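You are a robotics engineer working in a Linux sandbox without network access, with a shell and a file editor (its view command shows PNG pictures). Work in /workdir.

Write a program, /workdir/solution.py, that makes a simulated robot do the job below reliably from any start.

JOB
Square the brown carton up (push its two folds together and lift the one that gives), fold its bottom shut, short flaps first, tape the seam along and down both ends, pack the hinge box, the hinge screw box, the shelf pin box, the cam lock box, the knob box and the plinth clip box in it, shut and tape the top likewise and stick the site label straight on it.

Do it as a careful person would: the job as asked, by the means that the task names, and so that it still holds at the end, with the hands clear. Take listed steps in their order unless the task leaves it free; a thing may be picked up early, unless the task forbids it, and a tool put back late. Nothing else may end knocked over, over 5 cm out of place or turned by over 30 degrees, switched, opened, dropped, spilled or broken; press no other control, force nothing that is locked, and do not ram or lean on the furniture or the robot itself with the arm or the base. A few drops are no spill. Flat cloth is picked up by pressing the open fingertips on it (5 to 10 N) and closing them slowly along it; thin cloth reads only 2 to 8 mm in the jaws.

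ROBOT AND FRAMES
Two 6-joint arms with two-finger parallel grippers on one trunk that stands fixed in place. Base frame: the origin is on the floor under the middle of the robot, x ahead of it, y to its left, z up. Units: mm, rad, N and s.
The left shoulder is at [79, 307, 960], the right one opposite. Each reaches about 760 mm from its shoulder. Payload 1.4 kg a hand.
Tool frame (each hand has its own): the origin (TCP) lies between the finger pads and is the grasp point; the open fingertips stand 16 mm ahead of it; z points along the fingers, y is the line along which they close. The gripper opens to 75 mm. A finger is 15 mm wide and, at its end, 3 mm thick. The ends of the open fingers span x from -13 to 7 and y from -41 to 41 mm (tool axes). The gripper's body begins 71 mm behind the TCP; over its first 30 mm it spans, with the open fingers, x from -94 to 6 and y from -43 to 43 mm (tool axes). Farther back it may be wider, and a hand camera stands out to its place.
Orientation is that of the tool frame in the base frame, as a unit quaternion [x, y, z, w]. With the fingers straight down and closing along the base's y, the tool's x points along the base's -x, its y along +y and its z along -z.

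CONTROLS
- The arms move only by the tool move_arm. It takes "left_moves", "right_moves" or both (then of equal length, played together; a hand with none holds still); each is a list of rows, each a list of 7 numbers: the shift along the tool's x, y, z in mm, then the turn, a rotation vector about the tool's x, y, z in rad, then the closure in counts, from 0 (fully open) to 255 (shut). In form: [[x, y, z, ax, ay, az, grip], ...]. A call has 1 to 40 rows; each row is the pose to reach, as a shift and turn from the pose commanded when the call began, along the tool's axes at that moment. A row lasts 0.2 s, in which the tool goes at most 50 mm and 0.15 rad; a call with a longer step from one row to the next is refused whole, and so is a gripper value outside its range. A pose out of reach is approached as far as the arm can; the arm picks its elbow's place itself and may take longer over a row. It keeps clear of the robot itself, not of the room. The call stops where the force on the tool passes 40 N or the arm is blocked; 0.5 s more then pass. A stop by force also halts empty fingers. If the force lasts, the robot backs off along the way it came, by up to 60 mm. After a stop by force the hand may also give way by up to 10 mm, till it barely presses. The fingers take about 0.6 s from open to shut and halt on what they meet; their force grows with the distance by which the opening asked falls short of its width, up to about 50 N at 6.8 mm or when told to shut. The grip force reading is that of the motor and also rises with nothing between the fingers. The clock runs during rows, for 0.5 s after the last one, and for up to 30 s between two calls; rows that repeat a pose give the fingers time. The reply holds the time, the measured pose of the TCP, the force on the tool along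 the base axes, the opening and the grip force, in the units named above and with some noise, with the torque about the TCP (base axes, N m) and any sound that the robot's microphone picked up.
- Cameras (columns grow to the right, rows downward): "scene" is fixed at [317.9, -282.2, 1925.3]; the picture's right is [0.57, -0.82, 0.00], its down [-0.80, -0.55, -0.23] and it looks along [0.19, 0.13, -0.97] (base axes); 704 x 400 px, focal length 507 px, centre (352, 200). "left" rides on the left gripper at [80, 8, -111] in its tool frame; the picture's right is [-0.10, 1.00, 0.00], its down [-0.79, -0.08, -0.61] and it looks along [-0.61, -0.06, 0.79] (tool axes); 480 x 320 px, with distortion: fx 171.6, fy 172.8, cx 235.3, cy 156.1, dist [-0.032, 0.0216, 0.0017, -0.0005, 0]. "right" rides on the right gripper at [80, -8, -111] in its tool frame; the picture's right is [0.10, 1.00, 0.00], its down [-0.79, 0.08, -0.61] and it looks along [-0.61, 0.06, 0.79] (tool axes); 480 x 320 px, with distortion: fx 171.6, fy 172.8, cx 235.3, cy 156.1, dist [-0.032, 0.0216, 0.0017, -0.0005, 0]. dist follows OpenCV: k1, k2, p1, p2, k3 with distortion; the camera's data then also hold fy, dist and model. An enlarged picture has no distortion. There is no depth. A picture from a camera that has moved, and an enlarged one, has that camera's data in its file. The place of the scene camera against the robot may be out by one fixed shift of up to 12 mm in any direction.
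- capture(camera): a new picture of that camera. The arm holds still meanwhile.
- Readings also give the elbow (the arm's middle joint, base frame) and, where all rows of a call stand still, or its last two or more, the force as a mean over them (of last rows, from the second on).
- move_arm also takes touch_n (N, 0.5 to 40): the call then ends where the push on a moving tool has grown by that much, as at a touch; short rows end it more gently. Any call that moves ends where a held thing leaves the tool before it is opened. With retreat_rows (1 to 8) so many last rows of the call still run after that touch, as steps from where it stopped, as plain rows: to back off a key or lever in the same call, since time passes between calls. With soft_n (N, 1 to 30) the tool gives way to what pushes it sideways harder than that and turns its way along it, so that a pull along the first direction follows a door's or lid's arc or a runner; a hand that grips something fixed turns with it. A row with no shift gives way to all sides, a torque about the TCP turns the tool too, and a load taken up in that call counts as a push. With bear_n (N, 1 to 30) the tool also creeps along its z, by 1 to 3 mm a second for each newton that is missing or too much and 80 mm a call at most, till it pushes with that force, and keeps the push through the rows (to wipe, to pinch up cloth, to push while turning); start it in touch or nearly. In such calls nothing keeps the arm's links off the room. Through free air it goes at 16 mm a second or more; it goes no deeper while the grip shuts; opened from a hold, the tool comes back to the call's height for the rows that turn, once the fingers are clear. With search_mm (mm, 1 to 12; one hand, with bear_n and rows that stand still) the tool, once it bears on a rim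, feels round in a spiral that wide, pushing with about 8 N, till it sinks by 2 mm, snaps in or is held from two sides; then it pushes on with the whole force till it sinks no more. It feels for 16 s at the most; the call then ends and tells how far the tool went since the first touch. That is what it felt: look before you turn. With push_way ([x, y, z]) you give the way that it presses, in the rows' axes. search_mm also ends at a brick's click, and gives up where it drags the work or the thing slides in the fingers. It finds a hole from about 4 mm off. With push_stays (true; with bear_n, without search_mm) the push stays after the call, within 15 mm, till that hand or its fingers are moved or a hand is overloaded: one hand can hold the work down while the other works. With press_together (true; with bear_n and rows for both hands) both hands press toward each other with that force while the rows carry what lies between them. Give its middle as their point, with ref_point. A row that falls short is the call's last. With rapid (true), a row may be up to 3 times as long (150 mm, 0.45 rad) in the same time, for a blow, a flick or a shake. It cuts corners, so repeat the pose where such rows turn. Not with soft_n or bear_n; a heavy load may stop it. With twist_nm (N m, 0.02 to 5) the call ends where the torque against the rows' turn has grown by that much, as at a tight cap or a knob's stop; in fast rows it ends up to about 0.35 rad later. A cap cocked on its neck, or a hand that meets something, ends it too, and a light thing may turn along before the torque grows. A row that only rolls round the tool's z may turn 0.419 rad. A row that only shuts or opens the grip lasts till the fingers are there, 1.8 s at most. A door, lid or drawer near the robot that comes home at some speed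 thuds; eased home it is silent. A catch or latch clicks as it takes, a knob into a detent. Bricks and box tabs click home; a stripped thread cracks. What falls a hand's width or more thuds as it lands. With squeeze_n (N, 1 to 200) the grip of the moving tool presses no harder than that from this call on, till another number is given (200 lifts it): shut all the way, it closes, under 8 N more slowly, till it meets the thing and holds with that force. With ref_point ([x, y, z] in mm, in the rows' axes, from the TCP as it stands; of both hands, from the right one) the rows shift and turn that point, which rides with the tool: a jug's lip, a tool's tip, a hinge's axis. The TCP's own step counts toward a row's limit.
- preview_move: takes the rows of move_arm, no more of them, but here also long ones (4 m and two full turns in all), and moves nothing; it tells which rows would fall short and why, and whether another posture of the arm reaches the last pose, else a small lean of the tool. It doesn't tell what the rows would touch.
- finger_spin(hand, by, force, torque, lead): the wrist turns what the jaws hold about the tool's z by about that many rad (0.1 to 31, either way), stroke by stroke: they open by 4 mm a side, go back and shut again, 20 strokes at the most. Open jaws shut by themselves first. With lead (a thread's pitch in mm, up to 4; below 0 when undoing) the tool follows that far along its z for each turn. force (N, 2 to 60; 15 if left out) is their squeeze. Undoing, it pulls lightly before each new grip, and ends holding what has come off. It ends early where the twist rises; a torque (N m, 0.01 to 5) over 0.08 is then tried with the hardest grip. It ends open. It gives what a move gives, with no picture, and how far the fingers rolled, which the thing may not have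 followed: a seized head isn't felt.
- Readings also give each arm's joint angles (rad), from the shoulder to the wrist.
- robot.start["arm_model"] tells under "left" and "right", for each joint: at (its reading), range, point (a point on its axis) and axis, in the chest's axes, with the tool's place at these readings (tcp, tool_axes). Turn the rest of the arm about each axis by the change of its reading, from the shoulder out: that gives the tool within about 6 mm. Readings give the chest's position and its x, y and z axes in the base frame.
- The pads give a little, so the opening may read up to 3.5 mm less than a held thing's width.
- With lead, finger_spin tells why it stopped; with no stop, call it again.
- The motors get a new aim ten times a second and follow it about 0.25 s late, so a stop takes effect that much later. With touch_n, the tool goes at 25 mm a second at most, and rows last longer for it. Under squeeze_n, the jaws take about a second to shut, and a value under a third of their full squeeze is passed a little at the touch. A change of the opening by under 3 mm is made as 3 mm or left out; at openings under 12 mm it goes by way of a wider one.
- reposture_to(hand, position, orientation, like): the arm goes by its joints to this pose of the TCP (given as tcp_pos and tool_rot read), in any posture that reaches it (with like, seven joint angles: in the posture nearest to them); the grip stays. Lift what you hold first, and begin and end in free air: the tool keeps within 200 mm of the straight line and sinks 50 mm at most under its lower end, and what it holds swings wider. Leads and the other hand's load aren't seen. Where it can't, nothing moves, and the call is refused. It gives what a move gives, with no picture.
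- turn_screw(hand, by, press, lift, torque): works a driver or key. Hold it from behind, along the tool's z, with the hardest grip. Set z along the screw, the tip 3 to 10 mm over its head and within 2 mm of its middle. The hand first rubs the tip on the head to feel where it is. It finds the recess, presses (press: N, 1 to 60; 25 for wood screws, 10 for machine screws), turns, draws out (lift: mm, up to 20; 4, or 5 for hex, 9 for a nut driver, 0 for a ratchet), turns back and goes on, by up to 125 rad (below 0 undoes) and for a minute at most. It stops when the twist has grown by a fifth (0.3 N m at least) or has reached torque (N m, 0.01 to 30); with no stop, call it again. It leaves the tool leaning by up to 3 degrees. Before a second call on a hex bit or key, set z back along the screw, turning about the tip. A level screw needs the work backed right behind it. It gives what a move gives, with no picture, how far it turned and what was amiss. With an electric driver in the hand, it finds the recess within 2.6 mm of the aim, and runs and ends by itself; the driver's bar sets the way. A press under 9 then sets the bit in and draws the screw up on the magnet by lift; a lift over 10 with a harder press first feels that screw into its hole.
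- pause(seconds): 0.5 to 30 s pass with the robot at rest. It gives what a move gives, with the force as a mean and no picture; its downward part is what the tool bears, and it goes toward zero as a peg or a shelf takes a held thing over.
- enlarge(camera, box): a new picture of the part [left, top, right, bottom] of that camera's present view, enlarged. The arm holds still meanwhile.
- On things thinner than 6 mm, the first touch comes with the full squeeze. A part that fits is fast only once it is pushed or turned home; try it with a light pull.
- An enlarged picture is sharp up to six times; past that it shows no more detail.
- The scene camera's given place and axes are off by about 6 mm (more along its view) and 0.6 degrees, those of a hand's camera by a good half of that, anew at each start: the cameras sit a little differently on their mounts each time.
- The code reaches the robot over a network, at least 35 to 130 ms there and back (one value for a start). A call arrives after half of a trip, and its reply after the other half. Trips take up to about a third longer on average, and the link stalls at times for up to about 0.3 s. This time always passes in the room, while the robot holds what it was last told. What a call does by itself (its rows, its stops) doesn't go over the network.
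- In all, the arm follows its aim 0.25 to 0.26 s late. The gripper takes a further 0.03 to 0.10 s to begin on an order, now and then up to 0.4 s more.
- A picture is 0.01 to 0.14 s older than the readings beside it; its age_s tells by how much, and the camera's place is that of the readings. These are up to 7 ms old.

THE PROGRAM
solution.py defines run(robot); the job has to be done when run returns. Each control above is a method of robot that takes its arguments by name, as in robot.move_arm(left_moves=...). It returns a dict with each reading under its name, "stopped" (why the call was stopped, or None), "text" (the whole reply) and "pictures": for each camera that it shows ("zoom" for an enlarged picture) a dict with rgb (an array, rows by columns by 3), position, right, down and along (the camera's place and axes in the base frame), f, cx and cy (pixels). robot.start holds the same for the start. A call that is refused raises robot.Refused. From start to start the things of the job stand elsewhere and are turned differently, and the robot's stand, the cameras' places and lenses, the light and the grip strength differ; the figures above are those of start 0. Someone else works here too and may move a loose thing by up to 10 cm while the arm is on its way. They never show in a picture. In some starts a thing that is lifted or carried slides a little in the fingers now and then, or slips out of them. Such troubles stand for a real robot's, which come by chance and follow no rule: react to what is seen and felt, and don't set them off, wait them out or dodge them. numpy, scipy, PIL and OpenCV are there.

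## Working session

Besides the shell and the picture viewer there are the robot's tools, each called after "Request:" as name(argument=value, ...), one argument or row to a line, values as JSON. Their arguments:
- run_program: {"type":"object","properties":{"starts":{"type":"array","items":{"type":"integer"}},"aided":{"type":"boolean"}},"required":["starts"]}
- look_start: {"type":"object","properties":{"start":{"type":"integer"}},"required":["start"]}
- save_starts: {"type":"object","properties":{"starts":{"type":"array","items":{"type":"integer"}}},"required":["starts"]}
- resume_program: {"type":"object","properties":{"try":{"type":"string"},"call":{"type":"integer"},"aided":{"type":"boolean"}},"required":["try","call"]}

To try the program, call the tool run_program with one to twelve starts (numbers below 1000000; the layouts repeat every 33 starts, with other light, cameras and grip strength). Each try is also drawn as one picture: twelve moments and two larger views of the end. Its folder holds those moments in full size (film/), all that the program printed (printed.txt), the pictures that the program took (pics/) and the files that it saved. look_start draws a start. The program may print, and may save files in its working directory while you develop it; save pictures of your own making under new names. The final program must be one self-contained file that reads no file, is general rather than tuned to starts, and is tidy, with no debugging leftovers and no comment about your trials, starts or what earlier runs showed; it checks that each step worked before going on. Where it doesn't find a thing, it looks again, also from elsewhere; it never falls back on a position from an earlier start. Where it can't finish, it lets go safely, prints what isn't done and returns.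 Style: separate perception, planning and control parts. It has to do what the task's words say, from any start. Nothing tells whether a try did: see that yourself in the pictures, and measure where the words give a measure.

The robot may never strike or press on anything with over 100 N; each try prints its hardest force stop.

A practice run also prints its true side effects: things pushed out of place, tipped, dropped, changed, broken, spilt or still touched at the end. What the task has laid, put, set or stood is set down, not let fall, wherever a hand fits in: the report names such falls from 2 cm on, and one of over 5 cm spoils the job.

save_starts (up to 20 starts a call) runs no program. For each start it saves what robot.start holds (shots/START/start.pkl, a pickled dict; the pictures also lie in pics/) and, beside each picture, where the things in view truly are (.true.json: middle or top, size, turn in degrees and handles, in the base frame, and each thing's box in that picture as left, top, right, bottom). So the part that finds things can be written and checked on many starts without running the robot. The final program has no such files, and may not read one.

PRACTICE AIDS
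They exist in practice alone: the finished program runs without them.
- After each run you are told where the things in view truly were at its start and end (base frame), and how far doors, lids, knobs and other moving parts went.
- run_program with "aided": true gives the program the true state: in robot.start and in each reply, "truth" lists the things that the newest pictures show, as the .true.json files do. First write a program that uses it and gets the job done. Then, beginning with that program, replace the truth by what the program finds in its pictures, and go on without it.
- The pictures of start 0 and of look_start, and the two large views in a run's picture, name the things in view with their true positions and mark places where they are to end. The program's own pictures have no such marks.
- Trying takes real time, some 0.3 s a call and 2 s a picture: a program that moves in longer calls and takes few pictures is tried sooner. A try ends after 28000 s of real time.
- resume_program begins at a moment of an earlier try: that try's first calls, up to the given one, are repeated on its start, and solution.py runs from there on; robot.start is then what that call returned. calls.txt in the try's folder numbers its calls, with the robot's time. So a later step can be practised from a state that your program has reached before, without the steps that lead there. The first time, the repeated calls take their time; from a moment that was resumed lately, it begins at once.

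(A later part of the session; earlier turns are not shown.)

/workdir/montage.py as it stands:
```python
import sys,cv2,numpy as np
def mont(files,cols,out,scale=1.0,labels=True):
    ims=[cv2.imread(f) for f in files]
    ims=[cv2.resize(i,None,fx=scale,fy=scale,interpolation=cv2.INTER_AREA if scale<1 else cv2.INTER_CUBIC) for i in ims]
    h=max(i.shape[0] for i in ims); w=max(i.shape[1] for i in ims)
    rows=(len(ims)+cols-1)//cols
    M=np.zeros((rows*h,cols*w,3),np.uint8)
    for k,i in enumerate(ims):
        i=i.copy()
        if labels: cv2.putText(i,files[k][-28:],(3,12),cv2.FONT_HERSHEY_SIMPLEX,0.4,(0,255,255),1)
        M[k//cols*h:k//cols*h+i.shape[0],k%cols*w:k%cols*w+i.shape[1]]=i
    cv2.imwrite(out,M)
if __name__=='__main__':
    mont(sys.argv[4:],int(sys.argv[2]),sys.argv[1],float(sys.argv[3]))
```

```bash
cd /workdir/dev; cat a_geometry.py j_space.py m_rig.py
```

```text
import math

import cv2
import numpy as np
from scipy import ndimage, optimize
from scipy.spatial.transform import Rotation

# ======================================================================================
# Geometry and arm kinematics (mm, rad)
# ======================================================================================

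EX, EY, EZ = np.eye(3)
SIDES = ("left", "right")
OPEN, SHUT = 0, 255
DEG = math.pi / 180


def vec(*values):
    return np.array(values, float)


def unit(v):
    v = np.asarray(v, float)
    return v / np.linalg.norm(v)


def turn(axis, angle):
    """Rotation matrix for an angle about an axis."""
    return spun(unit(axis) * angle)


def spun(vector):
    """Rotation matrix for a rotation vector."""
    return cv2.Rodrigues(np.asarray(vector, float))[0]


def rotvec(matrix):
    return Rotation.from_matrix(matrix).as_rotvec()


def wrap(angle, period=2 * math.pi):
    return (angle + period / 2) % period - period / 2


def other(side):
    return "left" if side == "right" else "right"


class Pose:
    """A rigid frame: origin p and axes R (columns)."""

    def __init__(self, p=(0, 0, 0), R=np.eye(3)):
        self.p = np.array(p, float)
        self.R = np.array(R, float)

    @staticmethod
    def flat(x, y, z, yaw):
        return Pose((x, y, z), turn(EZ, yaw))

    @staticmethod
    def aimed(p, z, x):
        """Frame at p with the given z axis and its x axis as near to x as may be."""
        z = unit(z)
        x = unit(np.asarray(x, float) - z * np.dot(x, z))
        return Pose(p, np.column_stack([x, np.cross(z, x), z]))

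    def __matmul__(self, thing):
        if isinstance(thing, Pose):
            return Pose(self.p + self.R @ thing.p, self.R @ thing.R)
        return np.asarray(thing, float) @ self.R.T + self.p

    def inv(self):
        return Pose(-self.R.T @ self.p, self.R.T)

    def moved(self, shift):
        """Shifted along the axes of the parent frame."""
        return Pose(self.p + np.asarray(shift, float), self.R)

    def stepped(self, shift):
        """Shifted along its own axes."""
        return Pose(self @ shift, self.R)

    def swung(self, point, axis, angle):
        """Turned about a line of the parent frame."""
        R = turn(axis, angle)
        return Pose(point + R @ (self.p - point), R @ self.R)

    def toward(self, goal, share):
        step = spun(rotvec(self.R.T @ goal.R) * share)
        return Pose(self.p + (goal.p - self.p) * share, self.R @ step)

    def gap(self, goal):
        """Distance and angle to another frame."""
        return np.linalg.norm(goal.p - self.p), np.linalg.norm(rotvec(self.R.T @ goal.R))

    @property
    def yaw(self):
        return math.atan2(self.R[1, 0], self.R[0, 0])


ARM_BASE = {"left": vec(60, 300, 960), "right": vec(60, -300, 960)}
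SHOULDER_OUT, UPPER_ARM, FOREARM, FOREARM_RISE, WRIST_LINK = 20.0, 264.0, 245.0, 60.0, 74.0
WRIST_TO_TCP = vec(44.0, 0.0, 166.3)
JOINT_LOW = vec(-2.58, -1.535, 0.035, -1.535, -1.535, -2.059)
JOINT_HIGH = vec(2.58, 2.059, 3.054, 1.535, 1.535, 2.059)


def arm_joints(side, tool):
    """Joint angles (swing, shoulder, elbow, pitch, yaw, roll) for a tool pose; None out of reach."""
    wrist = tool @ -WRIST_TO_TCP - ARM_BASE[side]
    swing = math.atan2(wrist[1], wrist[0])
    c, s = math.cos(swing), math.sin(swing)
    local = np.array([[c, s, 0], [-s, c, 0], [0, 0, 1]]) @ tool.R
    yaw = math.asin(max(-1.0, min(1.0, local[1, 2])))
    pitch = math.atan2(-local[2, 2], local[0, 2])
    up = vec(math.sin(pitch), 0, math.cos(pitch))
    roll = math.atan2(up @ local[:, 1], -up @ local[:, 0])
    out = math.hypot(wrist[0], wrist[1]) - SHOULDER_OUT - WRIST_LINK * math.cos(pitch)
    high = wrist[2] + WRIST_LINK * math.sin(pitch)
    fore, reach = math.hypot(FOREARM, FOREARM_RISE), math.hypot(out, high)
    cos_bend = (reach ** 2 - UPPER_ARM ** 2 - fore ** 2) / (2 * UPPER_ARM * fore)
    if abs(cos_bend) >= 1:
        return None
    bend = math.acos(cos_bend)
    shoulder = math.atan2(out, high) - math.atan2(fore * math.sin(bend), UPPER_ARM + fore * cos_bend)
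    elbow = bend + math.atan2(FOREARM_RISE, FOREARM)
    return vec(swing, shoulder, elbow, pitch - shoulder - elbow + math.pi / 2, yaw, roll)


def joint_room(side, tool):
    """How far (rad) the tightest joint is from its end; below zero if the pose can't be had."""
    q = arm_joints(side, tool)
    if q is None:
        return -1.0
    stretch = q[2] - math.atan2(FOREARM_RISE, FOREARM) - 0.25
    return min((q - JOINT_LOW).min(), (JOINT_HIGH - q).min(), stretch)


def arm_chain(side, q):
    """Points and axes of the six joints, and the tool's pose, for these joint angles."""
    frame, points, axes = Pose(ARM_BASE[side]), [], []
    links = ((vec(0, 0, 0), EZ, q[0]), (vec(SHOULDER_OUT, 0, 0), EY, q[1]),
             (vec(0, 0, UPPER_ARM), EY, q[2] - math.pi / 2), (vec(FOREARM, 0, FOREARM_RISE), EY, q[3]),
             (vec(WRIST_LINK, 0, 0), EZ, q[4]), (vec(0, 0, 0), EX, q[5]))
    for shift, axis, angle in links:
        frame = frame @ Pose(shift, turn(axis, angle))
        points.append(frame.p)
        axes.append(frame.R @ axis)
    return np.array(points), np.array(axes), (frame @ Pose.aimed((0, 0, 0), EX, -EZ)).stepped(WRIST_TO_TCP)


JOINT_STIFFNESS = vec(80, 80, 80, 10, 10, 10) * 1000.0


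def pushing(side, tool, force, point=None, torque=(0, 0, 0)):
    """The aim that makes the soft arm stand at this pose while it exerts a force at a point."""
    q = arm_joints(side, tool)
    if q is None:
        return tool
    points, axes, _ = arm_chain(side, q)
    point = tool.p if point is None else point
    torques = np.sum(axes * (np.cross(point - points, force) + torque), axis=1)
    return arm_chain(side, q + torques / JOINT_STIFFNESS)[2]


# ======================================================================================
# Planning: room for the arms, and ways through it
# ======================================================================================

class Block:
    """An obstacle in the shape of a box."""

    def __init__(self, pose, size):
        self.pose, self.half = pose, np.asarray(size, float) / 2

    def distance(self, points):
        beyond = np.abs((points - self.pose.p) @ self.pose.R) - self.half
        return np.linalg.norm(np.maximum(beyond, 0), axis=-1) + np.minimum(beyond.max(-1), 0)


FINGER_BALLS = np.array([(4, 13, 3), (-4, 13, 3), (3, -3, 4), (-22, -3, 4), (0, -22, 7), (-38, -22, 7),
                         (-4, -46, 12), (-35, -48, 14), (-60, -48, 13), (-84, -52, 11)], float)
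HAND_BALLS = np.array([(-44, 0, -90, 32), (-44, 0, -125, 32), (-12, 24, -74, 19), (-12, -24, -74, 19),
                       (-77, 24, -74, 19), (-77, -24, -74, 19), (-80, 0, -88, 16),
                       (10, 0, -112, 12), (45, 0, -112, 12), (80, 0, -112, 21)], float)


def hand_balls(gap):
    """Balls (x, y, z, radius) that cover a hand, in its tool frame; the fingertips come first."""
    x, z, radius = np.repeat(FINGER_BALLS, 2, axis=0).T
    y = (gap / 2 + radius) * np.tile([1, -1], len(FINGER_BALLS))
    return np.vstack([np.column_stack([x, y, z, radius]), HAND_BALLS])


def placed(pose, balls):
    return np.column_stack([pose @ balls[:, :3], balls[:, 3]])


def arm_balls(side, q, hand):
    """Balls that cover an arm and what its hand is made of or holds, in the base frame."""
    points, axes, tool = arm_chain(side, q)
    _, shoulder, elbow, knuckle, wrist, _ = points
    crook = elbow + turn(axes[2], -math.atan2(FOREARM, FOREARM_RISE)) @ unit(knuckle - elbow) * FOREARM_RISE
    balls = [(*wrist, 40), (*(wrist + axes[4] * 65), 42), (*knuckle, 45), (*elbow, 50)]
    balls += [(*(crook + (knuckle - crook) * share), 38) for share in (0.15, 0.35, 0.55, 0.78)]
    balls += [(*(shoulder + (elbow - shoulder) * share), 42) for share in (0.4, 0.7)]
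    return np.vstack([placed(tool, hand), balls])


def clearance(balls, blocks, others=None):
    """The least distance from these balls to the blocks and to the other balls."""
    least = min([(block.distance(balls[:, :3]) - balls[:, 3]).min() for block in blocks], default=1e3)
    if others is not None:
        apart = np.linalg.norm(balls[:, None, :3] - others[None, :, :3], axis=-1)
        least = min(least, (apart - balls[:, None, 3] - others[None, :, 3]).min())
    return least


def plan_way(side, start, goal, hand, blocks, others, margin=22.0):
    """Tool poses along a free way by the joints; near its ends it may be as tight as they are."""
    ends = [arm_joints(side, start), arm_joints(side, goal)]
    if ends[0] is None or ends[1] is None:
        return None
    end_balls = [arm_balls(side, q, hand) for q in ends]
    end_room = [clearance(balls, blocks, others) for balls in end_balls]

    def steps(a, b):
        return np.linspace(a, b, 2 + int(np.abs((b - a) * vec(1, 1, 0.9, 0.6, 0.5, 0.4)).max() / 0.04))[1:]

    def free(q):
        balls = arm_balls(side, q, hand)
        wanted = min([margin] + [room - 2 + 0.1 * np.abs(balls - near).max()
                                 for room, near in zip(end_room, end_balls)])
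        return clearance(balls, blocks, others) >= wanted

    def open_between(a, b):
        line = steps(a, b)
        return all(free(line[k]) for k in sorted(range(len(line)), key=lambda k: k % 4))

    def candidates():
        for rise in (60, 130, 220):
            for pose in (start, goal):
                yield pose.moved(EZ * rise)
                yield pose.stepped((0, 0, -0.6 * rise)).moved(EZ * 0.5 * rise)
        chance = np.random.default_rng(0)
        for _ in range(500):
            pose = start.toward(goal, np.clip(chance.uniform(-0.3, 1.3), 0, 1))
            spread = chance.uniform(0.2, 1)
            shift = (chance.normal(0, 110, 3) + EZ * chance.uniform(0, 300)) * spread
            yield Pose(pose.p + shift, spun(chance.normal(0, 0.5 * spread, 3)) @ pose.R)

    def search():
        if open_between(*ends):
            return ends
        trees = [[[ends[0]]], [[ends[1]]]]
        for pose in candidates():
            if joint_room(side, pose) < 0.03 or not free(arm_joints(side, pose)):
                continue
            q, joined = arm_joints(side, pose), []
            for tree in trees:
                nearest = sorted(tree[1:], key=lambda branch: np.abs(branch[-1] - q).max())[:3]
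                branch = next((b for b in tree[:1] + nearest if open_between(b[-1], q)), None)
                if branch is not None:
                    tree.append(branch + [q])
                    joined.append(branch)
            if len(joined) == 2:
                return joined[0] + [q] + joined[1][::-1]
        return None

    corners = search()
    if corners is None:
        return None
    return [arm_chain(side, q)[2] for a, b in zip(corners, corners[1:]) for q in steps(a, b)]


def ease(side, poses, shape, blocks, others=None, floor=-math.inf):
    """How comfortable these poses are: about 1 with good room at the joints and round the arm."""
    score = math.inf
    for pose in poses:
        score = min(score, joint_room(side, pose) / (14 * DEG))
        if score <= max(floor, -1):
            return score
    for k, pose in enumerate(poses):
        near = blocks[k] if isinstance(blocks[0], list) else blocks
        score = min(score, clearance(arm_balls(side, arm_joints(side, pose), shape), near, others) / 22)
        if score <= floor:
            break
    return score


def choose(side, options, poses_of, shape, blocks, others=None, cost=lambda option: 0.0):
    """The option whose poses are easiest, less its cost; and that ease."""
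    best, best_value, best_ease = None, -math.inf, -math.inf
    for price, _, option in sorted((cost(option), k, option) for k, option in enumerate(options)):
        if 1 - price <= best_value:
            break
        found = min(1.0, ease(side, poses_of(option), shape, blocks, others, best_value + price))
        if found - price > best_value:
            best, best_value, best_ease = option, found - price, found
    return best, best_ease


# ======================================================================================
# Control: the robot's calls in terms of poses in the base frame
# ======================================================================================

class Trouble(Exception):
    """A step that could not be done or did not work."""


class Rig:
    """Keeps track of what the hands were told and what they read, and turns paths into rows."""

    ROW_TIME = 0.2

    def __init__(self, robot):
        self.robot = robot
        self.at, self.force, self.moment, self.gap = {}, {}, {}, {}
        self.note(robot.start)
        self.aim = dict(self.at)
        self.grip = {side: OPEN for side in SIDES}
        self.load = {side: np.zeros((0, 4)) for side in SIDES}

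    def note(self, reply):
        self.reply = reply
        for side in SIDES:
            if side + "_tcp_pos" in reply:
                axes = Rotation.from_quat(reply[side + "_tool_rot"]).as_matrix()
                self.at[side] = Pose(reply[side + "_tcp_pos"], axes)
                self.force[side] = np.array(reply.get(side + "_mean force", reply[side + "_contact_force"]))
                self.moment[side] = np.array(reply[side + "_moment"])
                self.gap[side] = reply[side + "_finger_gap"]
        return reply

    def lag(self, side):
        """How far the hand is held off its aim: the soft arm's measure of a push."""
        return self.at[side].p - self.aim[side].p

    def move(self, speed=200.0, spin=0.7, settle=0, left=None, right=None, **options):
        """Go through waypoints (a pose, a closure, or a pair of them); False if it was stopped."""
        paths = {side: self._waypoints(side, path)
                 for side, path in (("left", left), ("right", right)) if path is not None}
        rows = self._rows(paths, speed, spin)
        for side in rows:
            rows[side] += rows[side][-1:] * settle
            allowed = min(-0.03, joint_room(side, self.aim[side]) - 0.01)
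            if any(joint_room(side, pose) < allowed for pose, _ in rows[side]):
                raise Trouble(f"the {side} hand cannot reach that far")
        while any(rows.values()):
            count = min(self._rows_in_one_call(side, rows[side]) for side in rows)
            if not self._play({side: rows[side][:count] for side in rows}, options):
                return False
            rows = {side: rows[side][count:] for side in rows}
        return True

    def _waypoints(self, side, path):
        points = [(self.aim[side], self.grip[side])]
        for goal in path if isinstance(path, list) else [path]:
            if isinstance(goal, Pose):
                goal = (goal, points[-1][1])
            points.append(goal if isinstance(goal, tuple) else (points[-1][0], goal))
        return points

    def _rows(self, paths, speed, spin):
        """Cut the hands' paths into rows of equal time, keeping the hands in step."""
        count = max(map(len, paths.values()))
        paths = {side: path + path[-1:] * (count - len(path)) for side, path in paths.items()}
        times = [0.0]
        for k in range(1, count):
            gaps = np.array([path[k - 1][0].gap(path[k][0]) for path in paths.values()])
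            needed = (gaps / (speed, spin)).max() / self.ROW_TIME
            times.append(times[-1] + (needed if needed > 1e-6 else 1.0))
        rows = {side: [] for side in paths}
        for place in np.interp(np.linspace(0, times[-1], math.ceil(times[-1]) + 1)[1:], times, range(count)):
            k = max(1, math.ceil(place - 1e-9))
            for side, path in paths.items():
                rows[side].append((path[k - 1][0].toward(path[k][0], place - k + 1), path[k][1]))
        return rows

    def _rows_in_one_call(self, side, rows):
        for count, (pose, _) in enumerate(rows[:40]):
            if self.aim[side].gap(pose)[1] > 2.8:
                return count
        return min(40, len(rows))

    def _play(self, rows, options):
        moves = {}
        for side, steps in rows.items():
            back = self.aim[side].inv()
            relative = [(back @ pose, grip) for pose, grip in steps]
            moves[side + "_moves"] = [[*map(float, step.p), *map(float, rotvec(step.R)), int(grip)]
                                      for step, grip in relative]
        reply = self.note(self.robot.move_arm(**moves, **options))
        halted = bool(reply["stopped"]) or "out of reach" in reply["text"]
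        for side, steps in rows.items():
            self.aim[side] = self.at[side] if halted else steps[-1][0]
            self.grip[side] = steps[-1][1]
        return not halted

    def shape(self, side):
        """Balls that cover a hand and its load, in the tool frame."""
        return np.vstack([hand_balls(self.gap[side]), self.load[side]])

    def balls(self, side):
        return arm_balls(side, arm_joints(side, self.at[side]), self.shape(side))

    def travel(self, side, goal, blocks, grip=None, speed=240.0):
        """Go through free air to a pose, round the blocks and the other arm."""
        shape = self.shape(side)
        if grip is not None:
            shape = np.vstack([shape, hand_balls(75 * (1 - grip / SHUT))])
        way = plan_way(side, self.aim[side], goal, shape, blocks, self.balls(other(side)))
        if way is None:
            raise Trouble(f"no free way for the {side} hand")
        grip = self.grip[side] if grip is None else grip
        if not self.move(speed, **{side: [(pose, grip) for pose in way]}):
            raise Trouble(f"the {side} hand was stopped on its way")

    def jump(self, side, pose):
        """Go by the joints to a pose in free air; afterwards the aim is known exactly."""
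        quaternion = Rotation.from_matrix(pose.R).as_quat()
        self.note(self.robot.reposture_to(hand=side, position=[*map(float, pose.p)],
                                          orientation=[*map(float, quaternion)]))
        self.aim[side] = pose

    def capture(self, camera):
        return View(self.robot.capture(camera=camera)["pictures"][camera])

    def enlarge(self, camera, box):
        return View(self.robot.enlarge(camera=camera, box=[int(v) for v in box])["pictures"]["zoom"])


class View:
    """A picture with its camera."""

    def __init__(self, picture):
        self.rgb = np.ascontiguousarray(picture["rgb"], np.uint8)
        axes = np.column_stack([picture["right"], picture["down"], picture["along"]])
        self.pose = Pose(picture["position"], Rotation.from_matrix(axes).as_matrix())
        self.f = vec(picture["f"], picture.get("fy", picture["f"]))
        self.centre = vec(picture["cx"], picture["cy"]) - 0.5
        self.size = vec(self.rgb.shape[1], self.rgb.shape[0])

    def project(self, points):
        local = self.pose.inv() @ points
        return self.centre + self.f * local[..., :2] / np.maximum(local[..., 2:], 1e-3)

    def rays(self, pixels):
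        flat = (np.asarray(pixels, float) - self.centre) / self.f
        return np.concatenate([flat, np.ones(flat.shape[:-1] + (1,))], -1) @ self.pose.R.T

    def at_height(self, pixels, z):
        rays = self.rays(pixels)
        return self.pose.p + rays * (z - self.pose.p[2]) / rays[..., 2:]

    def box_round(self, points):
        """The part of the picture, in its own proportions, that holds these points."""
        pixels = self.project(np.asarray(points, float))
        low, high = pixels.min(0), pixels.max(0)
        half = self.size / 2 * float(np.clip(((high - low) / self.size).max(), 1 / 6, 1))
        middle = np.clip((low + high) / 2, half, self.size - half)
        return np.concatenate([middle - half, middle + half]).round()
```

```bash
cd /workdir/dev; cat devtools.py build.py dry.py show.sh exp/lib1.py exp/lib2.py exp/f3.py
```

```text
# ---------------- development aids (not part of the final program) ----------------
import pickle, json, time, sys
np.set_printoptions(precision=1, suppress=True, linewidth=170)
_LOG = []
def log(*a):
    _LOG.append(' '.join(f'{x:.2f}' if isinstance(x, float) else str(x) for x in a))
    with open('log.txt', 'w') as f: f.write('\n'.join(_LOG) + '\n')

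class Spy:
    def __init__(self, robot, n0=0):
        self._r = robot; self.n = n0; self.Refused = robot.Refused; self.start = robot.start
        self.truth = {t['name']: t for t in robot.start.get('truth', [])}; self.fresh = list(self.truth); self.clock = 0
    def __getattr__(self, name):
        f = getattr(self._r, name)
        def call(**k):
            self.n += 1
            r = f(**k)
            self.clock = r.get('clock', self.clock)
            if r.get('truth'):
                self.truth.update({t['name']: t for t in r['truth']}); self.fresh = [t['name'] for t in r['truth']]
            extra = [l for l in r['text'].split('\n') if not l.startswith(('clock', 'left_', 'right_', 'chest', 'taken', 'left joints', 'right joints'))]
            if extra and name not in ('enlarge',): log('   !!', self.n, name, ' | '.join(extra))
            return r
        return call

def st(rig, tag, sides=SIDES):
    log(f'[{rig.robot.n} t{rig.robot.clock:.0f}] {tag}', *[f'| {s[0]} {I(rig.at[s].p)} lag {I(rig.lag(s))} rot {I(rotvec(rig.at[s].R @ rig.aim[s].R.T) / DEG)} push {I(force_of(rig, s))} g{rig.gap[s]:.1f}' for s in sides])

def I(v): return ','.join(str(int(round(x))) for x in v)

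def zoom(rig, centre, radius, camera='scene'):
    if camera == 'scene':
        if not hasattr(rig, 'devscene'): rig.devscene = rig.capture('scene')
        v = rig.devscene
    else:
        v = rig.capture(camera)
    c = np.array(centre, float)
    return rig.enlarge(camera, v.box_round([c + v.pose.R[:, 1] * radius, c - v.pose.R[:, 1] * radius]))

def carton_truth(rig):
    T = rig.robot.truth; out = []
    for n in sorted(rig.robot.fresh):
        t = T[n]
        if n == 'brown carton': out.append(f"carton {t['centre']} yaw {t['yaw']} tilt {t['tilt']}")
        elif 'carton' in n and 'now' in t: out.append(''.join(w[0] for w in n.split()[2:]) + f" {t['now']:.3g}")
    log('    truth:', ', '.join(out))

def checkpoint(rig, name, **extra):
    rig.note(rig.robot.pause(seconds=0.5))
    enc = lambda v: ('POSE', v.p.tolist(), v.R.tolist()) if isinstance(v, Pose) else v
    with open(f'cp_{name}.pkl', 'wb') as f:
        pickle.dump(dict(n=rig.robot.n, aim={s: enc(rig.aim[s]) for s in SIDES}, grip=rig.grip, extra={k: enc(v) for k, v in extra.items()}), f)
    log('== checkpoint', name, 'call', rig.robot.n)

def begin(robot):
    cp = pickle.loads(RESUME) if RESUME else None
    rig = Rig(Spy(robot, cp['n'] if cp else 0))
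    dec = lambda v: Pose(v[1], v[2]) if isinstance(v, tuple) and v and isinstance(v[0], str) and v[0] == 'POSE' else v
    if cp:
        rig.aim = {s: dec(cp['aim'][s]) for s in SIDES}; rig.grip = cp['grip']
        return rig, {k: dec(v) for k, v in cp['extra'].items()}
    for s in SIDES: rig.jump(s, Pose.aimed(rig.at[s].p, -EZ, -EX))
    return rig, {}

def hand(p, heading=0.0, pitch=90.0, roll=0.0):
    """degrees"""
    R = turn(EZ, heading * DEG) @ turn(EY, pitch * DEG) @ np.array([[0, 0, 1], [0, 1, 0], [-1, 0, 0]]) @ turn(EZ, roll * DEG)
    return Pose(p, R)

def chk(side, poses, tag=''):
    poses = poses if isinstance(poses, list) else [poses]
    for i, P in enumerate(poses):
        if isinstance(P, tuple): P = P[0]
        if isinstance(P, Pose) and joint_room(side, P) < 0.0:
            q = arm_joints(side, P)
            log('   ?? out of reach', tag, side, i, P.p, None if q is None else q / DEG)
    return poses

TIP = vec(-2, 0, 16)
def tipat(p, R):
    R = R.R if isinstance(R, Pose) else R
    return Pose(np.asarray(p, float) - R @ TIP, R)

def wallgrip(W, sg, phi, alpha, cam):
    d = vec(math.cos(phi * DEG), 0, -math.sin(phi * DEG)); m = sg * EY
    return W @ Pose.aimed((0, 0, 0), -m * math.cos(alpha * DEG) + d * math.sin(alpha * DEG), cam * m).stepped((7 * cam, 0, -16))

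DRY = False
def world7():
    B = [Block(Pose((550, -100, 690)), (700, 1200, 100)), Block(Pose((0, 0, 850)), (330, 800, 100)),
         Block(Pose.flat(604, 118, 777, -21 * DEG), (120, 118, 76)), Block(Pose((760, -140, 800)), (260, 420, 120))]
    B += [Block(Pose.flat(x, y, 758, a * DEG), (50, 76, 38)) for x, y, a in ((405, 319, -64), (342, 158, 165), (289, 64, 177), (524, 317, -144), (295, 280, 122), (437, 108, -72))]
    B += [Block(Pose((60, y, 930)), (110, 110, 120)) for y in (300, -300)]
    return B

def rate(side, poses, gap, blocks, skip=0):
    room = min(joint_room(side, P) for P in poses)
    if room < -0.3: return room / DEG, -99
    H = hand_balls(gap)[skip:]
    return room / DEG, min(clearance(arm_balls(side, arm_joints(side, P), H), blocks[k] if isinstance(blocks[0], list) else blocks) for k, P in enumerate(poses))

ATTITUDES = [hand((0, 0, 0), h, p, r).R for p in range(0, 91, 15) for h in (range(-150, 151, 15) if p < 90 else (0,)) for r in range(-180, 180, 30)]
def attitude(side, tips, blocks, want, gap=0, others=None, skip=8, tag=''):
    want = unit(want)
    R, e = choose(side, ATTITUDES, lambda R: [tipat(p, R) for p in tips], hand_balls(gap)[skip:], blocks, others, lambda R: 0.6 * math.acos(min(1, R[:, 2] @ want)))
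    log('plan', tag, side, f'ease {e:.2f} z', I(R[:, 2] * 100), 'x', I(R[:, 0] * 100))
    return R

def tube(rig):
    """lying tube from the truth: base frame on the table and wall angle"""
    rig.capture('scene'); T = rig.robot.truth
    if DRY: return Pose.flat(410, -169, 740, 0), 88 * DEG
    t = T['brown carton left wall']; a = t['axis']; C = Pose.flat(*t['pivot'][:2], 740, math.atan2(-a[1], -a[0]))
    ang = t['now'] * DEG
    log('    tube', 'brown carton left wall' in rig.robot.fresh, t['now'], t['pivot'], t['centre'], a)
    c = Pose(t['centre'][:2] + [740], C.R).stepped((0, 85 * math.cos(ang) - 122, 0))
    return c, ang

def force_of(rig, s, point=None):
    point = rig.at[s] @ TIP if point is None else point
    q = arm_joints(s, rig.at[s]); dq = arm_joints(s, rig.aim[s]) - q; pts, ax, _ = arm_chain(s, q)
    J = np.cross(ax, point - pts); w = vec(1, 1, 1, 4, 4, 4)
    return np.linalg.lstsq(J * w[:, None], dq * JOINT_STIFFNESS * w, rcond=None)[0]
import sys,glob
# usage: build.py exp.py [checkpoint.pkl]
parts=sorted(glob.glob('/workdir/dev/[a-z]_*.py'))+['/workdir/dev/devtools.py']+sorted(glob.glob('/workdir/dev/exp/lib*.py'))
src=''.join(open(p).read() for p in parts)
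src+='\nRESUME = %r\n'%(open(sys.argv[2],'rb').read() if len(sys.argv)>2 else None)
src+=open(sys.argv[1]).read()
compile(src,'solution.py','exec')
open('/workdir/solution.py','w').write(src)
# dry.py: run /workdir/solution.py against an ideal robot (no physics)
import pickle,sys,os,numpy as np
os.chdir('/tmp'); G={}; exec(compile(open('/workdir/solution.py').read(),'/workdir/solution.py','exec'),G)
Pose,Rotation,SIDES=G['Pose'],G['Rotation'],G['SIDES']
class Fake:
    class Refused(Exception): pass
    def __init__(s):
        s.start=pickle.load(open(f'/workdir/shots/{sys.argv[1] if len(sys.argv)>1 else 7}/start.pkl','rb')); s.pics=s.start['pictures']; s.clock=0
        s.P={h:Pose(s.start[h+'_tcp_pos'],Rotation.from_quat(s.start[h+'_tool_rot']).as_matrix()) for h in SIDES}; s.g={h:0 for h in SIDES}
        if G['RESUME']:
            cp=pickle.loads(G['RESUME']); s.P={h:Pose(*cp['aim'][h][1:]) for h in SIDES}; s.g=dict(cp['grip'])
        s.start.update(s.r())
    def r(s):
        d=dict(stopped=None,text='clock',clock=s.clock)
        for h in SIDES: d.update({h+'_tcp_pos':s.P[h].p,h+'_tool_rot':Rotation.from_matrix(s.P[h].R).as_quat(),h+'_contact_force':[0,0,0],h+'_moment':[0,0,0],h+'_finger_gap':75*(1-s.g[h]/255)})
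        return d
    def move_arm(s,**k):
        for h in SIDES:
            if h+'_moves' in k:
                r=k[h+'_moves'][-1]; s.P[h]=s.P[h]@Pose(r[:3],G['spun'](r[3:6])); s.g[h]=r[6]; n=len(k[h+'_moves'])
        s.clock+=n*.2+.6; return s.r()
    def reposture_to(s,hand,position,orientation): s.P[hand]=Pose(position,Rotation.from_quat(orientation).as_matrix()); return s.r()
    def pause(s,seconds): return s.r()
    def capture(s,camera): return dict(pictures=s.pics,text='clock')
    def enlarge(s,camera,box): return dict(pictures={'zoom':s.pics[camera]},text='clock')
G['DRY']=True
G['log']=lambda *a: print(*a) if str(a[0]).strip().startswith(('??','plan')) else None
f=Fake(); G['run'](f); print('dry ok',round(f.clock),'s')
#!/bin/bash
# show.sh [cols] [scale] [pattern]
cd /workdir; R=$(ls -d runs/* | tail -1); echo $R; cat $R/log.txt; tail -5 $R/printed.txt; python3 montage.py /tmp/m.png ${1:-4} ${2:-0.65} $R/pics/${3:-*_zoom}.png
import itertools
def stand_up(rig,B,C,G0,L,look,skew=0.0):
    """C: frame on the table under the lying walls' centre; G0: place of the standing carton"""
    D=174; s='right'
    P0=C.stepped((L-51,skew,0))
    def tool(P,g,b,sg,up=0): 
        return P@Pose((0,0,0),turn(EY,g*DEG))@Pose((-L-85,0,D),turn(EY,(b-g)*DEG))@hand((22,0,up),0,0,90*sg)
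    def poses(o):
        b0,b1,sg=o; P1=G0.stepped((-87,0,0))
        P=[tool(P0,0,b0,sg,22).moved(C.R@vec(-40,0,-10)),tool(P0,0,b0,sg,22)]+[tool(P0,b0*t,b0,sg,u) for t,u in ((.33,24),(.66,18),(1,10))]+[tool(P0,b0,b0,sg)]
        for t in (.1,.25,.5,.75,1):
            P.append(tool(P0.toward(P1,t).moved((0,0,16)),b0+(b1-b0)*t,b0+(b1-b0)*t,sg))
        P+=[tool(P1,g,b1,sg) for g in (b1,(b1+90)/2,90)]
        P.append(P[-1].moved((-10,0,55)))
        return P
    opts=list(itertools.product(range(25,46,5),range(65,91,5),(1,-1)))
    cost=lambda o:o[0]*.03+(90-o[1])*.012
    o,e=choose(s,opts,poses,hand_balls(45),B,None,cost); log('plan',s,o,e)
    P=poses(o); g=lambda mm:int(255-3.4*mm)
    BB=B+[Block(C.stepped((0,0,89)),(272,250,178))]
    rig.travel(s,P[0],BB,g(70))
    M=lambda p,**k: rig.move(**{s:p},**k)
    M(P[1],speed=100); look('in')
    M([(P[2],g(56)),(P[3],g(42)),(P[4],g(26))],speed=100); look('hook')
    M((P[5],SHUT),speed=20,settle=4,squeeze_n=25); look('pinch')
    M(P[6:11],speed=120,settle=3); look('hang')
    M(P[11],speed=80); look('down')
    M([g(24),P[12],P[13]],speed=60); look('90')
    M([g(40),P[14]],speed=80); look('free')
def g(mm): return int(np.clip(255-3.4*mm,0,255))
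def flap_point(K,o,half,a,r=60,off=5,shift=0):
    a*=DEG; return K@(o*(half-r*math.sin(a)+off*math.cos(a))+EZ*(r*math.cos(a)+off*math.sin(a))+shift)
def short_flaps(rig,B,K,look):
    BB=B+[Block(K.stepped((0,0,-47)),(190,270,272))]; sg=-1
    def R(a,lean,gap,r=56,off=2,dz=0):
        return tipat(flap_point(K,sg*EY,122,a,r,off,vec(-5,0,dz)),K.R@turn(EX,sg*lean*DEG)@hand((0,0,0),0,75).R).stepped((0,-sg*max(gap,4)/2,0)),g(gap)
    def S(y,z,gap,f=0,fy=0):
        p=tipat(K@(-15,sg*(122-y),z),K.R@hand((0,0,0),0,np.interp(z,(20,70),(85,75))).R); return pushing('right',p.stepped((0,sg*gap/2,0)),K.R@vec(0,fy,-f),p@TIP),g(gap)
    def L(y,z,pitch,fy=0,fz=0):
        p=tipat(K@(0,122-y,z),K.R@hand((0,0,0),-85,pitch).R); return pushing('left',p,K.R@vec(0,-fy,-fz),p@TIP)
    rig.travel('right',R(0,0,50,100,25)[0],BB,g(50)); rig.move(right=R(0,0,50,56,25),speed=100)
    rig.move(right=R(0,0,0),settle=4,squeeze_n=25)
    rig.move(right=[R(a,a,0,dz=-min(6,a/2)) for a in (10,20,30,40,52)],speed=60,spin=.4)
    rig.travel('left',L(-30,-15,25),BB,SHUT); rig.move(left=L(-6,-15,25),speed=60)
    rig.move(right=[R(54,52,gp,dz=-6) for gp in (12,25,40,50)]+[R(65,30,50,dz=-8),R(80,10,50,dz=-10),R(100,0,50,dz=-12)],speed=60); look('100')
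    rig.move(right=[R(75,0,50),R(40,0,50,80),S(38,78,70),S(38,20,70,2),S(40,-26,70,7),S(44,-26,52,7)],speed=80); look('straddle')
    rig.move(left=[L(-15,0,25),L(-15,65,25)])
    rig.move(left=[L(-4,65,25),L(12,63,25,3.5,1),L(35,57,25,4,2),L(55,42,30,3,3)],right=[S(44,-26,52,7,f) for f in (0,3.5,4,3)],speed=60); look('left50')
    rig.move(left=[L(66,20,42,1.5,4),L(62,0,58,0,4),L(52,-28,60,-2,4)],right=[S(44,-26,52,7,f) for f in (1.5,0,-2)],speed=60); look('left120')
    rig.move(left=[L(38,-42,62,-3,4),L(24,-50,64,-4,3),L(14,-52,66,-5,2)],right=[S(y,-28,gp,f,fy) for y,gp,f,fy in ((32,38,7,-3),(22,26,6,-4),(14,18,4,-5))],speed=30,settle=3); look('deep')
    rig.move(left=[L(35,-40,62),L(60,0,58),L(50,50,50),L(-30,80,45)],right=[S(25,-26,40),S(38,-20,70),S(38,20,70),S(38,98,70)],speed=100); look('back')
def top_truth(rig,end='bottom'):
    rig.capture('scene'); T=rig.robot.truth
    if DRY: return Pose.flat(396,-200,927,0)
    t=T[f'brown carton front {end} flap']; a=vec(*t['axis']); a*=np.sign(a[1]); w=T['brown carton left wall']['now']*DEG
    K=Pose.flat(*t['pivot'],math.atan2(-a[0],a[1])); sg=1 if end=='bottom' else -1
    K=K.stepped((87*sg,-87*sg*math.cos(w),0)); log('   K',K.p,K.yaw/DEG,f'brown carton front {end} flap' in rig.robot.fresh)
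    return K
def long_flaps(rig,B,K,look):
    BB=B+[Block(K.stepped((0,0,-51)),(190,250,272))]; O=dict(left=-EX,right=EX)
    Rs=dict(left=K.R@hand((0,0,0),-70,35).R,right=K.R@turn(EX,25*DEG)@hand((0,0,0),0,68,-20).R)
    def P(s,a,off=5,f=0,r=62):
        pt=flap_point(K,O[s],87,a,r,off,EY*np.interp(a,(30,90),(0,15))*(1 if s=='left' else -1))
        return pushing(s,tipat(pt,Rs[s]),-f*K.R@(O[s]*math.cos(a*DEG)+EZ*math.sin(a*DEG)),pt)
    for a in (0,45,90): log('plan',a,[joint_room(s,P(s,a))/DEG for s in SIDES],clearance(arm_balls('left',arm_joints('left',P('left',a)),hand_balls(0)),[],arm_balls('right',arm_joints('right',P('right',a)),hand_balls(0))))
    rig.travel('right',P('right',0,40),BB,SHUT); rig.travel('left',P('left',0,25),BB,SHUT)
    def both(A,f=0,**k): rig.move(**{s:[P(s,a,5,np.clip(a/3,0,f)) for a in A] for s in SIDES},**k)
    both((0,15,30,45),5,speed=60,settle=1); look('45')
    both((60,75,90),5,speed=60,settle=1); look('90')
    both((70,50,30),speed=100); look('back')
    rig.move(left=P('left',30).moved((-30,200,30)),right=P('right',30).moved((-50,-200,50))); look('away')
def run(robot):
    rig,X=begin(robot); K=Pose.flat(400,-200,923,-2*DEG)
    B=world7()+[Block(Pose((440,-525,769)),(330,125,58))]
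    def look(tag,z=True):
        st(rig,tag); zoom(rig,(400,-200,900),200); carton_truth(rig)
    short_flaps(rig,B,K,look)
    K=top_truth(rig)
    checkpoint(rig,'short',K=K)
    long_flaps(rig,B,K,look)
    checkpoint(rig,'long',K=top_truth(rig))
```

View /workdir/start0/pics/000_scene.png

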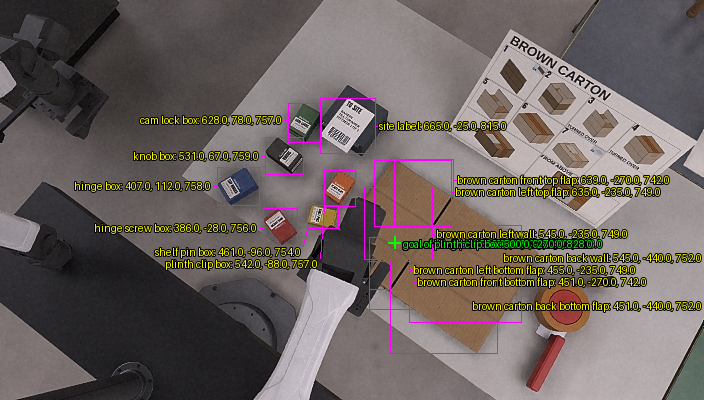

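```bash
cd /workdir; ls runs; ls runs/039_start7 runs/039_start7/pics; cat runs/039_start7/log.txt; cat dev/exp/e5.py; cat dev/s1.py; ls pics
```

```text
002_start9
003_start10
004_start9
005_start10
006_start7
007_start7
008_start7
009_start7
010_start7
011_start7
012_start7
013_start7
014_start7
015_start7
016_start7
017_start7
018_start7
019_start7
020_start7
021_start7
022_start7
023_start7
024_start7
025_start7
026_start7
027_start7
028_start7
029_start7
030_start7
031_start7
032_start7
033_start7
034_start7
035_start7
036_start7
037_start7
038_start7
039_start7
runs/039_start7:
calls.txt
cp_long.pkl
cp_short.pkl
film
film.png
log.txt
pics
printed.txt
solution.py

runs/039_start7/pics:
084_scene.json
084_scene.png
085_zoom.json
085_zoom.png
087_zoom.json
087_zoom.png
091_zoom.json
091_zoom.png
093_zoom.json
093_zoom.png
096_zoom.json
096_zoom.png
098_zoom.json
098_zoom.png
099_scene.json
099_scene.png
105_zoom.json
105_zoom.png
107_zoom.json
107_zoom.png
109_zoom.json
109_zoom.png
111_zoom.json
111_zoom.png
113_scene.json
113_scene.png
[60 t94] 100 | l 403,-55,914 lag -1,2,1 rot 0,0,0 push 1,-2,-1 g0.0 | r 390,-252,930 lag 2,-10,12 rot -3,-2,0 push 1,2,-7 g50.3
    truth: carton [323.0, -200.0, 876.0] yaw -88.0 tilt 90, bbf -1.4, fbf 0.3, lbf -0.5, ltf 0.2, lw 87.7, rbf 106, rw 87.7
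[63 t99] straddle | l 403,-55,914 lag -1,2,1 rot 0,0,0 push 1,-2,-1 g0.0 | r 374,-304,907 lag 1,3,6 rot 1,-1,0 push 0,-1,-4 g54.2
    truth: carton [320.0, -201.0, 876.0] yaw -88.0 tilt 90, fbf 0.3, lbf -0.5, ltf 0.2, lw 87.8, rbf 124, rtf 0.1, rw 87.8
[66 t102] left50 | l 402,-112,969 lag 10,8,13 rot -1,-2,2 push 0,-5,-4 g0.0 | r 374,-301,905 lag 0,-8,5 rot -2,0,0 push 0,2,-3 g51.9
    truth: carton [320.0, -203.0, 876.0] yaw -88.0 tilt 90, bbf -1.4, fbf 0.1, lbf 53.9, lw 87.3, rbf 124, rtf 0.1, rw 87.3
[68 t105] left120 | l 401,-117,900 lag 5,-20,17 rot -5,-2,-1 push 0,2,-2 g0.0 | r 374,-306,904 lag 1,10,4 rot 2,0,0 push 0,-2,-2 g51.5
    truth: carton [320.0, -204.0, 876.0] yaw -88.0 tilt 90, bw 92.2, lbf 136, ltf 0.2, lw 87.8, rbf 126, rtf 0.1, rw 87.8
[70 t108] deep | l 401,-85,883 lag 2,-39,15 rot -8,-2,-2 push 0,5,-2 g0.0 | r 373,-318,902 lag -2,21,-2 rot 5,0,0 push 0,-5,1 g18.7
    truth: carton [321.0, -194.0, 878.0] yaw -88.0 tilt 90, bw 86.8, lbf 157, ltf 0.2, lw 93.2, rbf 172, rtf 0.1, rw 93.2
[72 t111] back | l 404,-38,1011 lag 0,-2,-2 rot 0,0,0 push 0,1,1 g0.0 | r 377,-317,1035 lag 2,1,-1 rot 0,0,0 push 0,0,1 g69.8
    truth: carton [322.0, -197.0, 876.0] yaw -85.0 tilt 90, bbf -1.4, bw 88.8, fbf -0.9, lbf 88.5, lw 91.2, rbf 93.9, rw 91.2
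   K [ 408.6 -188.2  927. ] 4.57 True
== checkpoint short call 75
plan 0 [np.float64(60.31240128918849), np.float64(29.579935358176538)] 69.41
plan 45 [np.float64(57.40879325668598), np.float64(36.82091974896949)] 34.81
plan 90 [np.float64(63.45481062411958), np.float64(46.68469554832089)] 28.00
[78 t120] 45 | l 342,-180,990 lag -29,-25,33 rot -6,2,-5 push 7,-2,-6 g0.0 | r 461,-194,988 lag 43,5,20 rot 2,-11,0 push -6,-1,-2 g0.0
    truth: carton [314.0, -196.0, 876.0] yaw -88.0 tilt 90, bbf 29.3, bw 88, fbf 27.7, lbf 88.5, lw 92, rbf 93.8, rw 92
[80 t122] 90 | l 371,-167,945 lag 9,-26,48 rot -8,-4,-1 push 1,0,-6 g0.0 | r 455,-204,964 lag 40,11,36 rot 3,-12,1 push -3,-1,-7 g0.0
    truth: carton [299.0, -197.0, 875.0] yaw -88.0 tilt 90, bbf 34.9, bw 88.3, fbf 86.4, lbf 89.4, lw 91.7, rbf 93.8, rw 91.7
[82 t124] back | l 345,-182,988 lag 2,-1,-3 rot 0,0,0 push -1,1,1 g0.0 | r 462,-190,995 lag 0,0,0 rot 0,0,0 push 0,0,0 g0.0
    truth: carton [248.0, -181.0, 876.0] yaw -96.0 tilt 90, bbf 15.2, bw 88.4, fbf 44, lbf 88.5, lw 91.6, rbf 93.7, rw 91.6
[84 t126] away | l 313,19,1022 lag 0,-1,2 rot 0,0,0 push 0,0,0 g0.0 | r 412,-391,1045 lag 0,0,-1 rot 0,0,0 push 0,0,0 g0.0
    truth: carton [248.0, -181.0, 876.0] yaw -96.0 tilt 90, bbf 15.2, fbf 44, lbf 88.5, ltf 0.2, lw 91.6, rbf 93.7, rw 91.6
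   K [ 334.8 -187.3  927. ] -5.77 True
== checkpoint long call 87
def gun(rig,where,r=150):
    zoom(rig,where,r); t=rig.robot.truth.get('red tape gun'); log('   gun',t if 'red tape gun' in rig.robot.fresh else None)
    return Pose.flat(*t['centre'],t['yaw']*DEG)
def run(robot):
    rig,X=begin(robot)
    rig.move(right=(hand((380,-350,950),-20,80),OPEN))
    G=gun(rig,(450,-515,770))
    H=G@hand((-80,-14,0),0,90)
    rig.move(right=chk('right',[(H.moved((0,0,80)),100),H]),speed=120,settle=2); st(rig,'at',['right']); rig.capture('right')
    rig.move(right=SHUT,settle=4); st(rig,'shut',['right'])
    rig.move(right=H.moved((0,0,40)),speed=60,settle=4); st(rig,'lift',['right']); log(rig.moment['right']*1000); gun(rig,G.p)
    G2=Pose.flat(400,-520,769,60*DEG); H2=G2@G.inv()@H
    rig.move(right=chk('right',[H2.moved((0,0,40)),H2.moved((0,0,2))]),speed=80,settle=2); st(rig,'laid',['right'])
    rig.move(right=[100,100,100,H2.moved((0,0,100))]); G=gun(rig,G2.p)
    H=G@hand((-48,-14,0),180,90)
    rig.move(right=chk('right',[G@hand((-60,-14,100),-90,90),H.moved((0,0,80)),H]),speed=120,settle=2); st(rig,'at',['right']); rig.capture('right')
    rig.move(right=SHUT,settle=4); st(rig,'shut',['right']); G=gun(rig,G.p); rig.capture('right')
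    held=rig.at['right'].inv()@G
    rig.move(right=H.moved((0,0,60)),speed=60,settle=4); st(rig,'lift',['right']); log(rig.moment['right']*1000); gun(rig,G.p); rig.capture('right')
    P=hand((480,-400,1050),0,0)
    rig.move(right=chk('right',[H.moved((0,0,180)),hand((450,-420,1030),-60,50),P]),settle=4); st(rig,'hang',['right']); log(rig.moment['right']*1000); gun(rig,P.p); rig.capture('right')
    checkpoint(rig,'hang',held=held)
exec(open('off.py').read())
import itertools
def gunpose(p,s,theta):
    h=math.cos(theta*DEG)*s+math.sin(theta*DEG)*EZ
    return Pose.aimed(p,np.cross(EZ,s),-h)
def stroke(c,hd,top,th0=80,th1=30):
    s=vec(math.cos(hd*DEG),math.sin(hd*DEG),0); c=vec(*c,top)
    return [gunpose(c+s*a+EZ*z,s,t) for a,z,t in ((-136,-50,th0),(-136,12,th0),(0,12,65),(136,12,55),(136,-50,52),(136,-50,th1))]
for flip in (0,180):
  print('flip',flip)
  for c in ((400,-150),(440,-250),(400,-300),(500,-250)):
    out=[]
    for hd in range(-30,230,15):
        best=(-9,)
        for gp in range(30,131,10):
            H=hand((-187,40,0),flip,gp)
            r=min(joint_room('right',G@H) for top in (927,842) for G in stroke(c,hd,top))
            best=max(best,(r,gp))
        if best[0]>-0.1: out.append(f'{hd}:{best[0]/DEG:.0f}@{best[1]}')
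    print(' ',c,' '.join(out))
```

```bash
cd /workdir; python3 montage.py /tmp/m.png 3 0.6 runs/039_start7/pics/{098,105,107}_zoom.png; ls runs/002_start9/pics runs/003_start10/pics runs/004_start9/pics runs/005_start10/pics | grep png | tr '\n' ' '
```

```text
000_left.png 000_right.png 000_scene.png 001_zoom.png 002_zoom.png 003_zoom.png 004_zoom.png 005_zoom.png 006_zoom.png 007_zoom.png 008_zoom.png 000_left.png 000_right.png 000_scene.png 001_zoom.png 002_zoom.png 003_zoom.png 004_zoom.png 005_zoom.png 006_zoom.png 007_zoom.png 008_zoom.png 000_left.png 000_right.png 000_scene.png 057_right.png 000_left.png 000_right.png 000_scene.png 005_scene.png 006_zoom.png 007_zoom.png 009_zoom.png 010_zoom.png 013_zoom.png 014_zoom.png 015_right.png 017_right.png 020_right.png 021_zoom.png 023_right.png 024_zoom.png 026_right.png 027_zoom.png 
```

View /tmp/m.png

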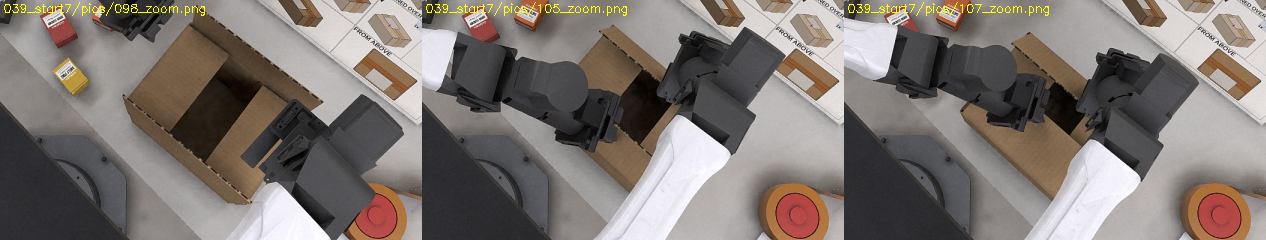

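```bash
cd /workdir; python3 montage.py /tmp/m.png 3 0.62 runs/002_start9/pics/00[1-8]_zoom.png runs/003_start10/pics/00[5-8]_zoom.png
```

```text
(no output)
```

View /tmp/m.png

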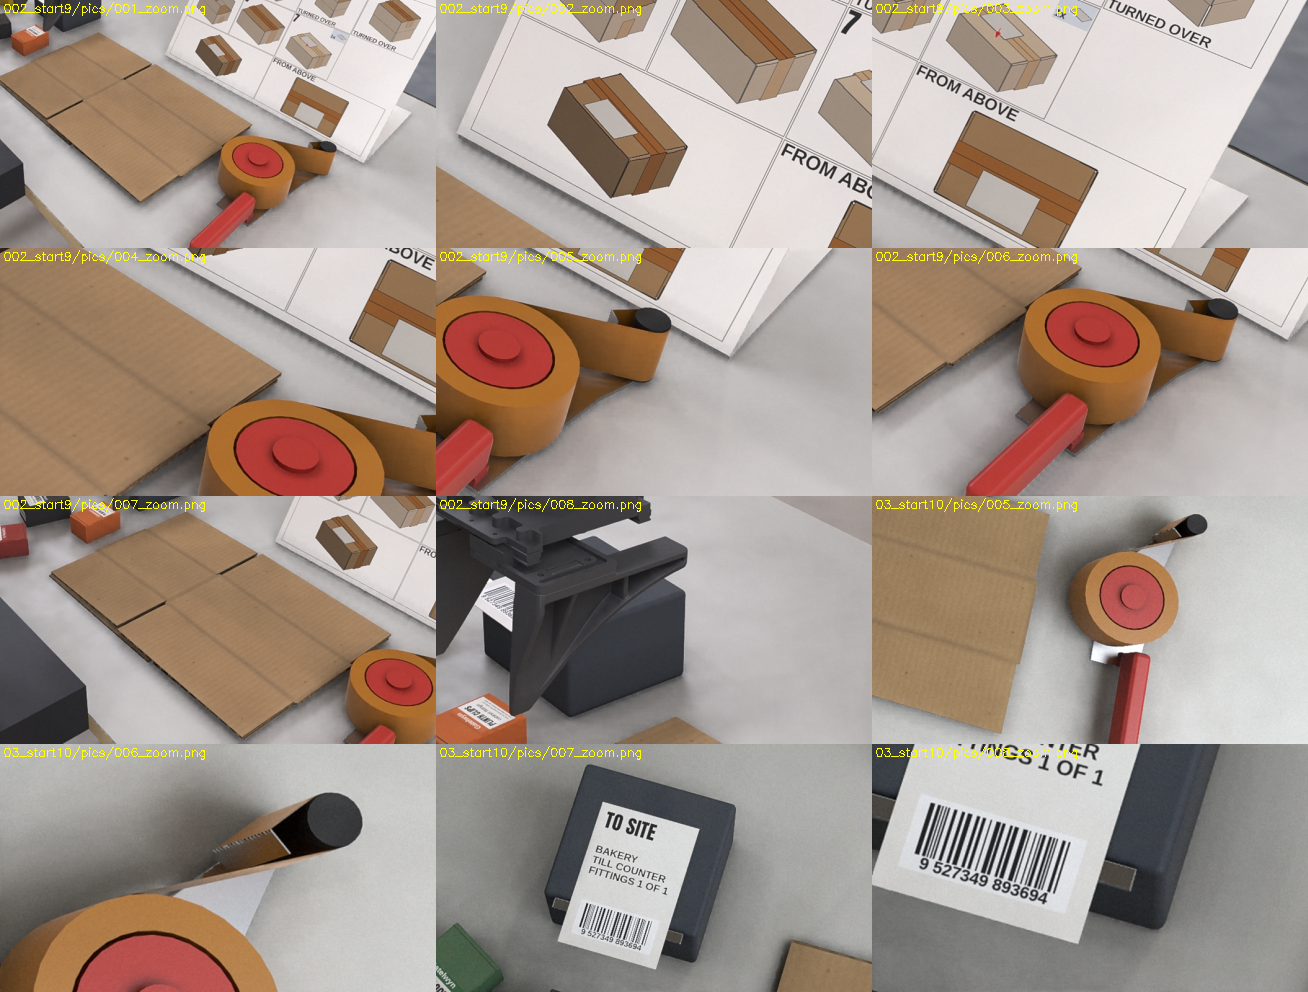

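```bash
cd /workdir; python3 montage.py /tmp/m.png 2 1.0 runs/003_start10/pics/00[56]_zoom.png runs/002_start9/pics/005_zoom.png runs/004_start9/pics/057_right.png
```

```text
(no output)
```

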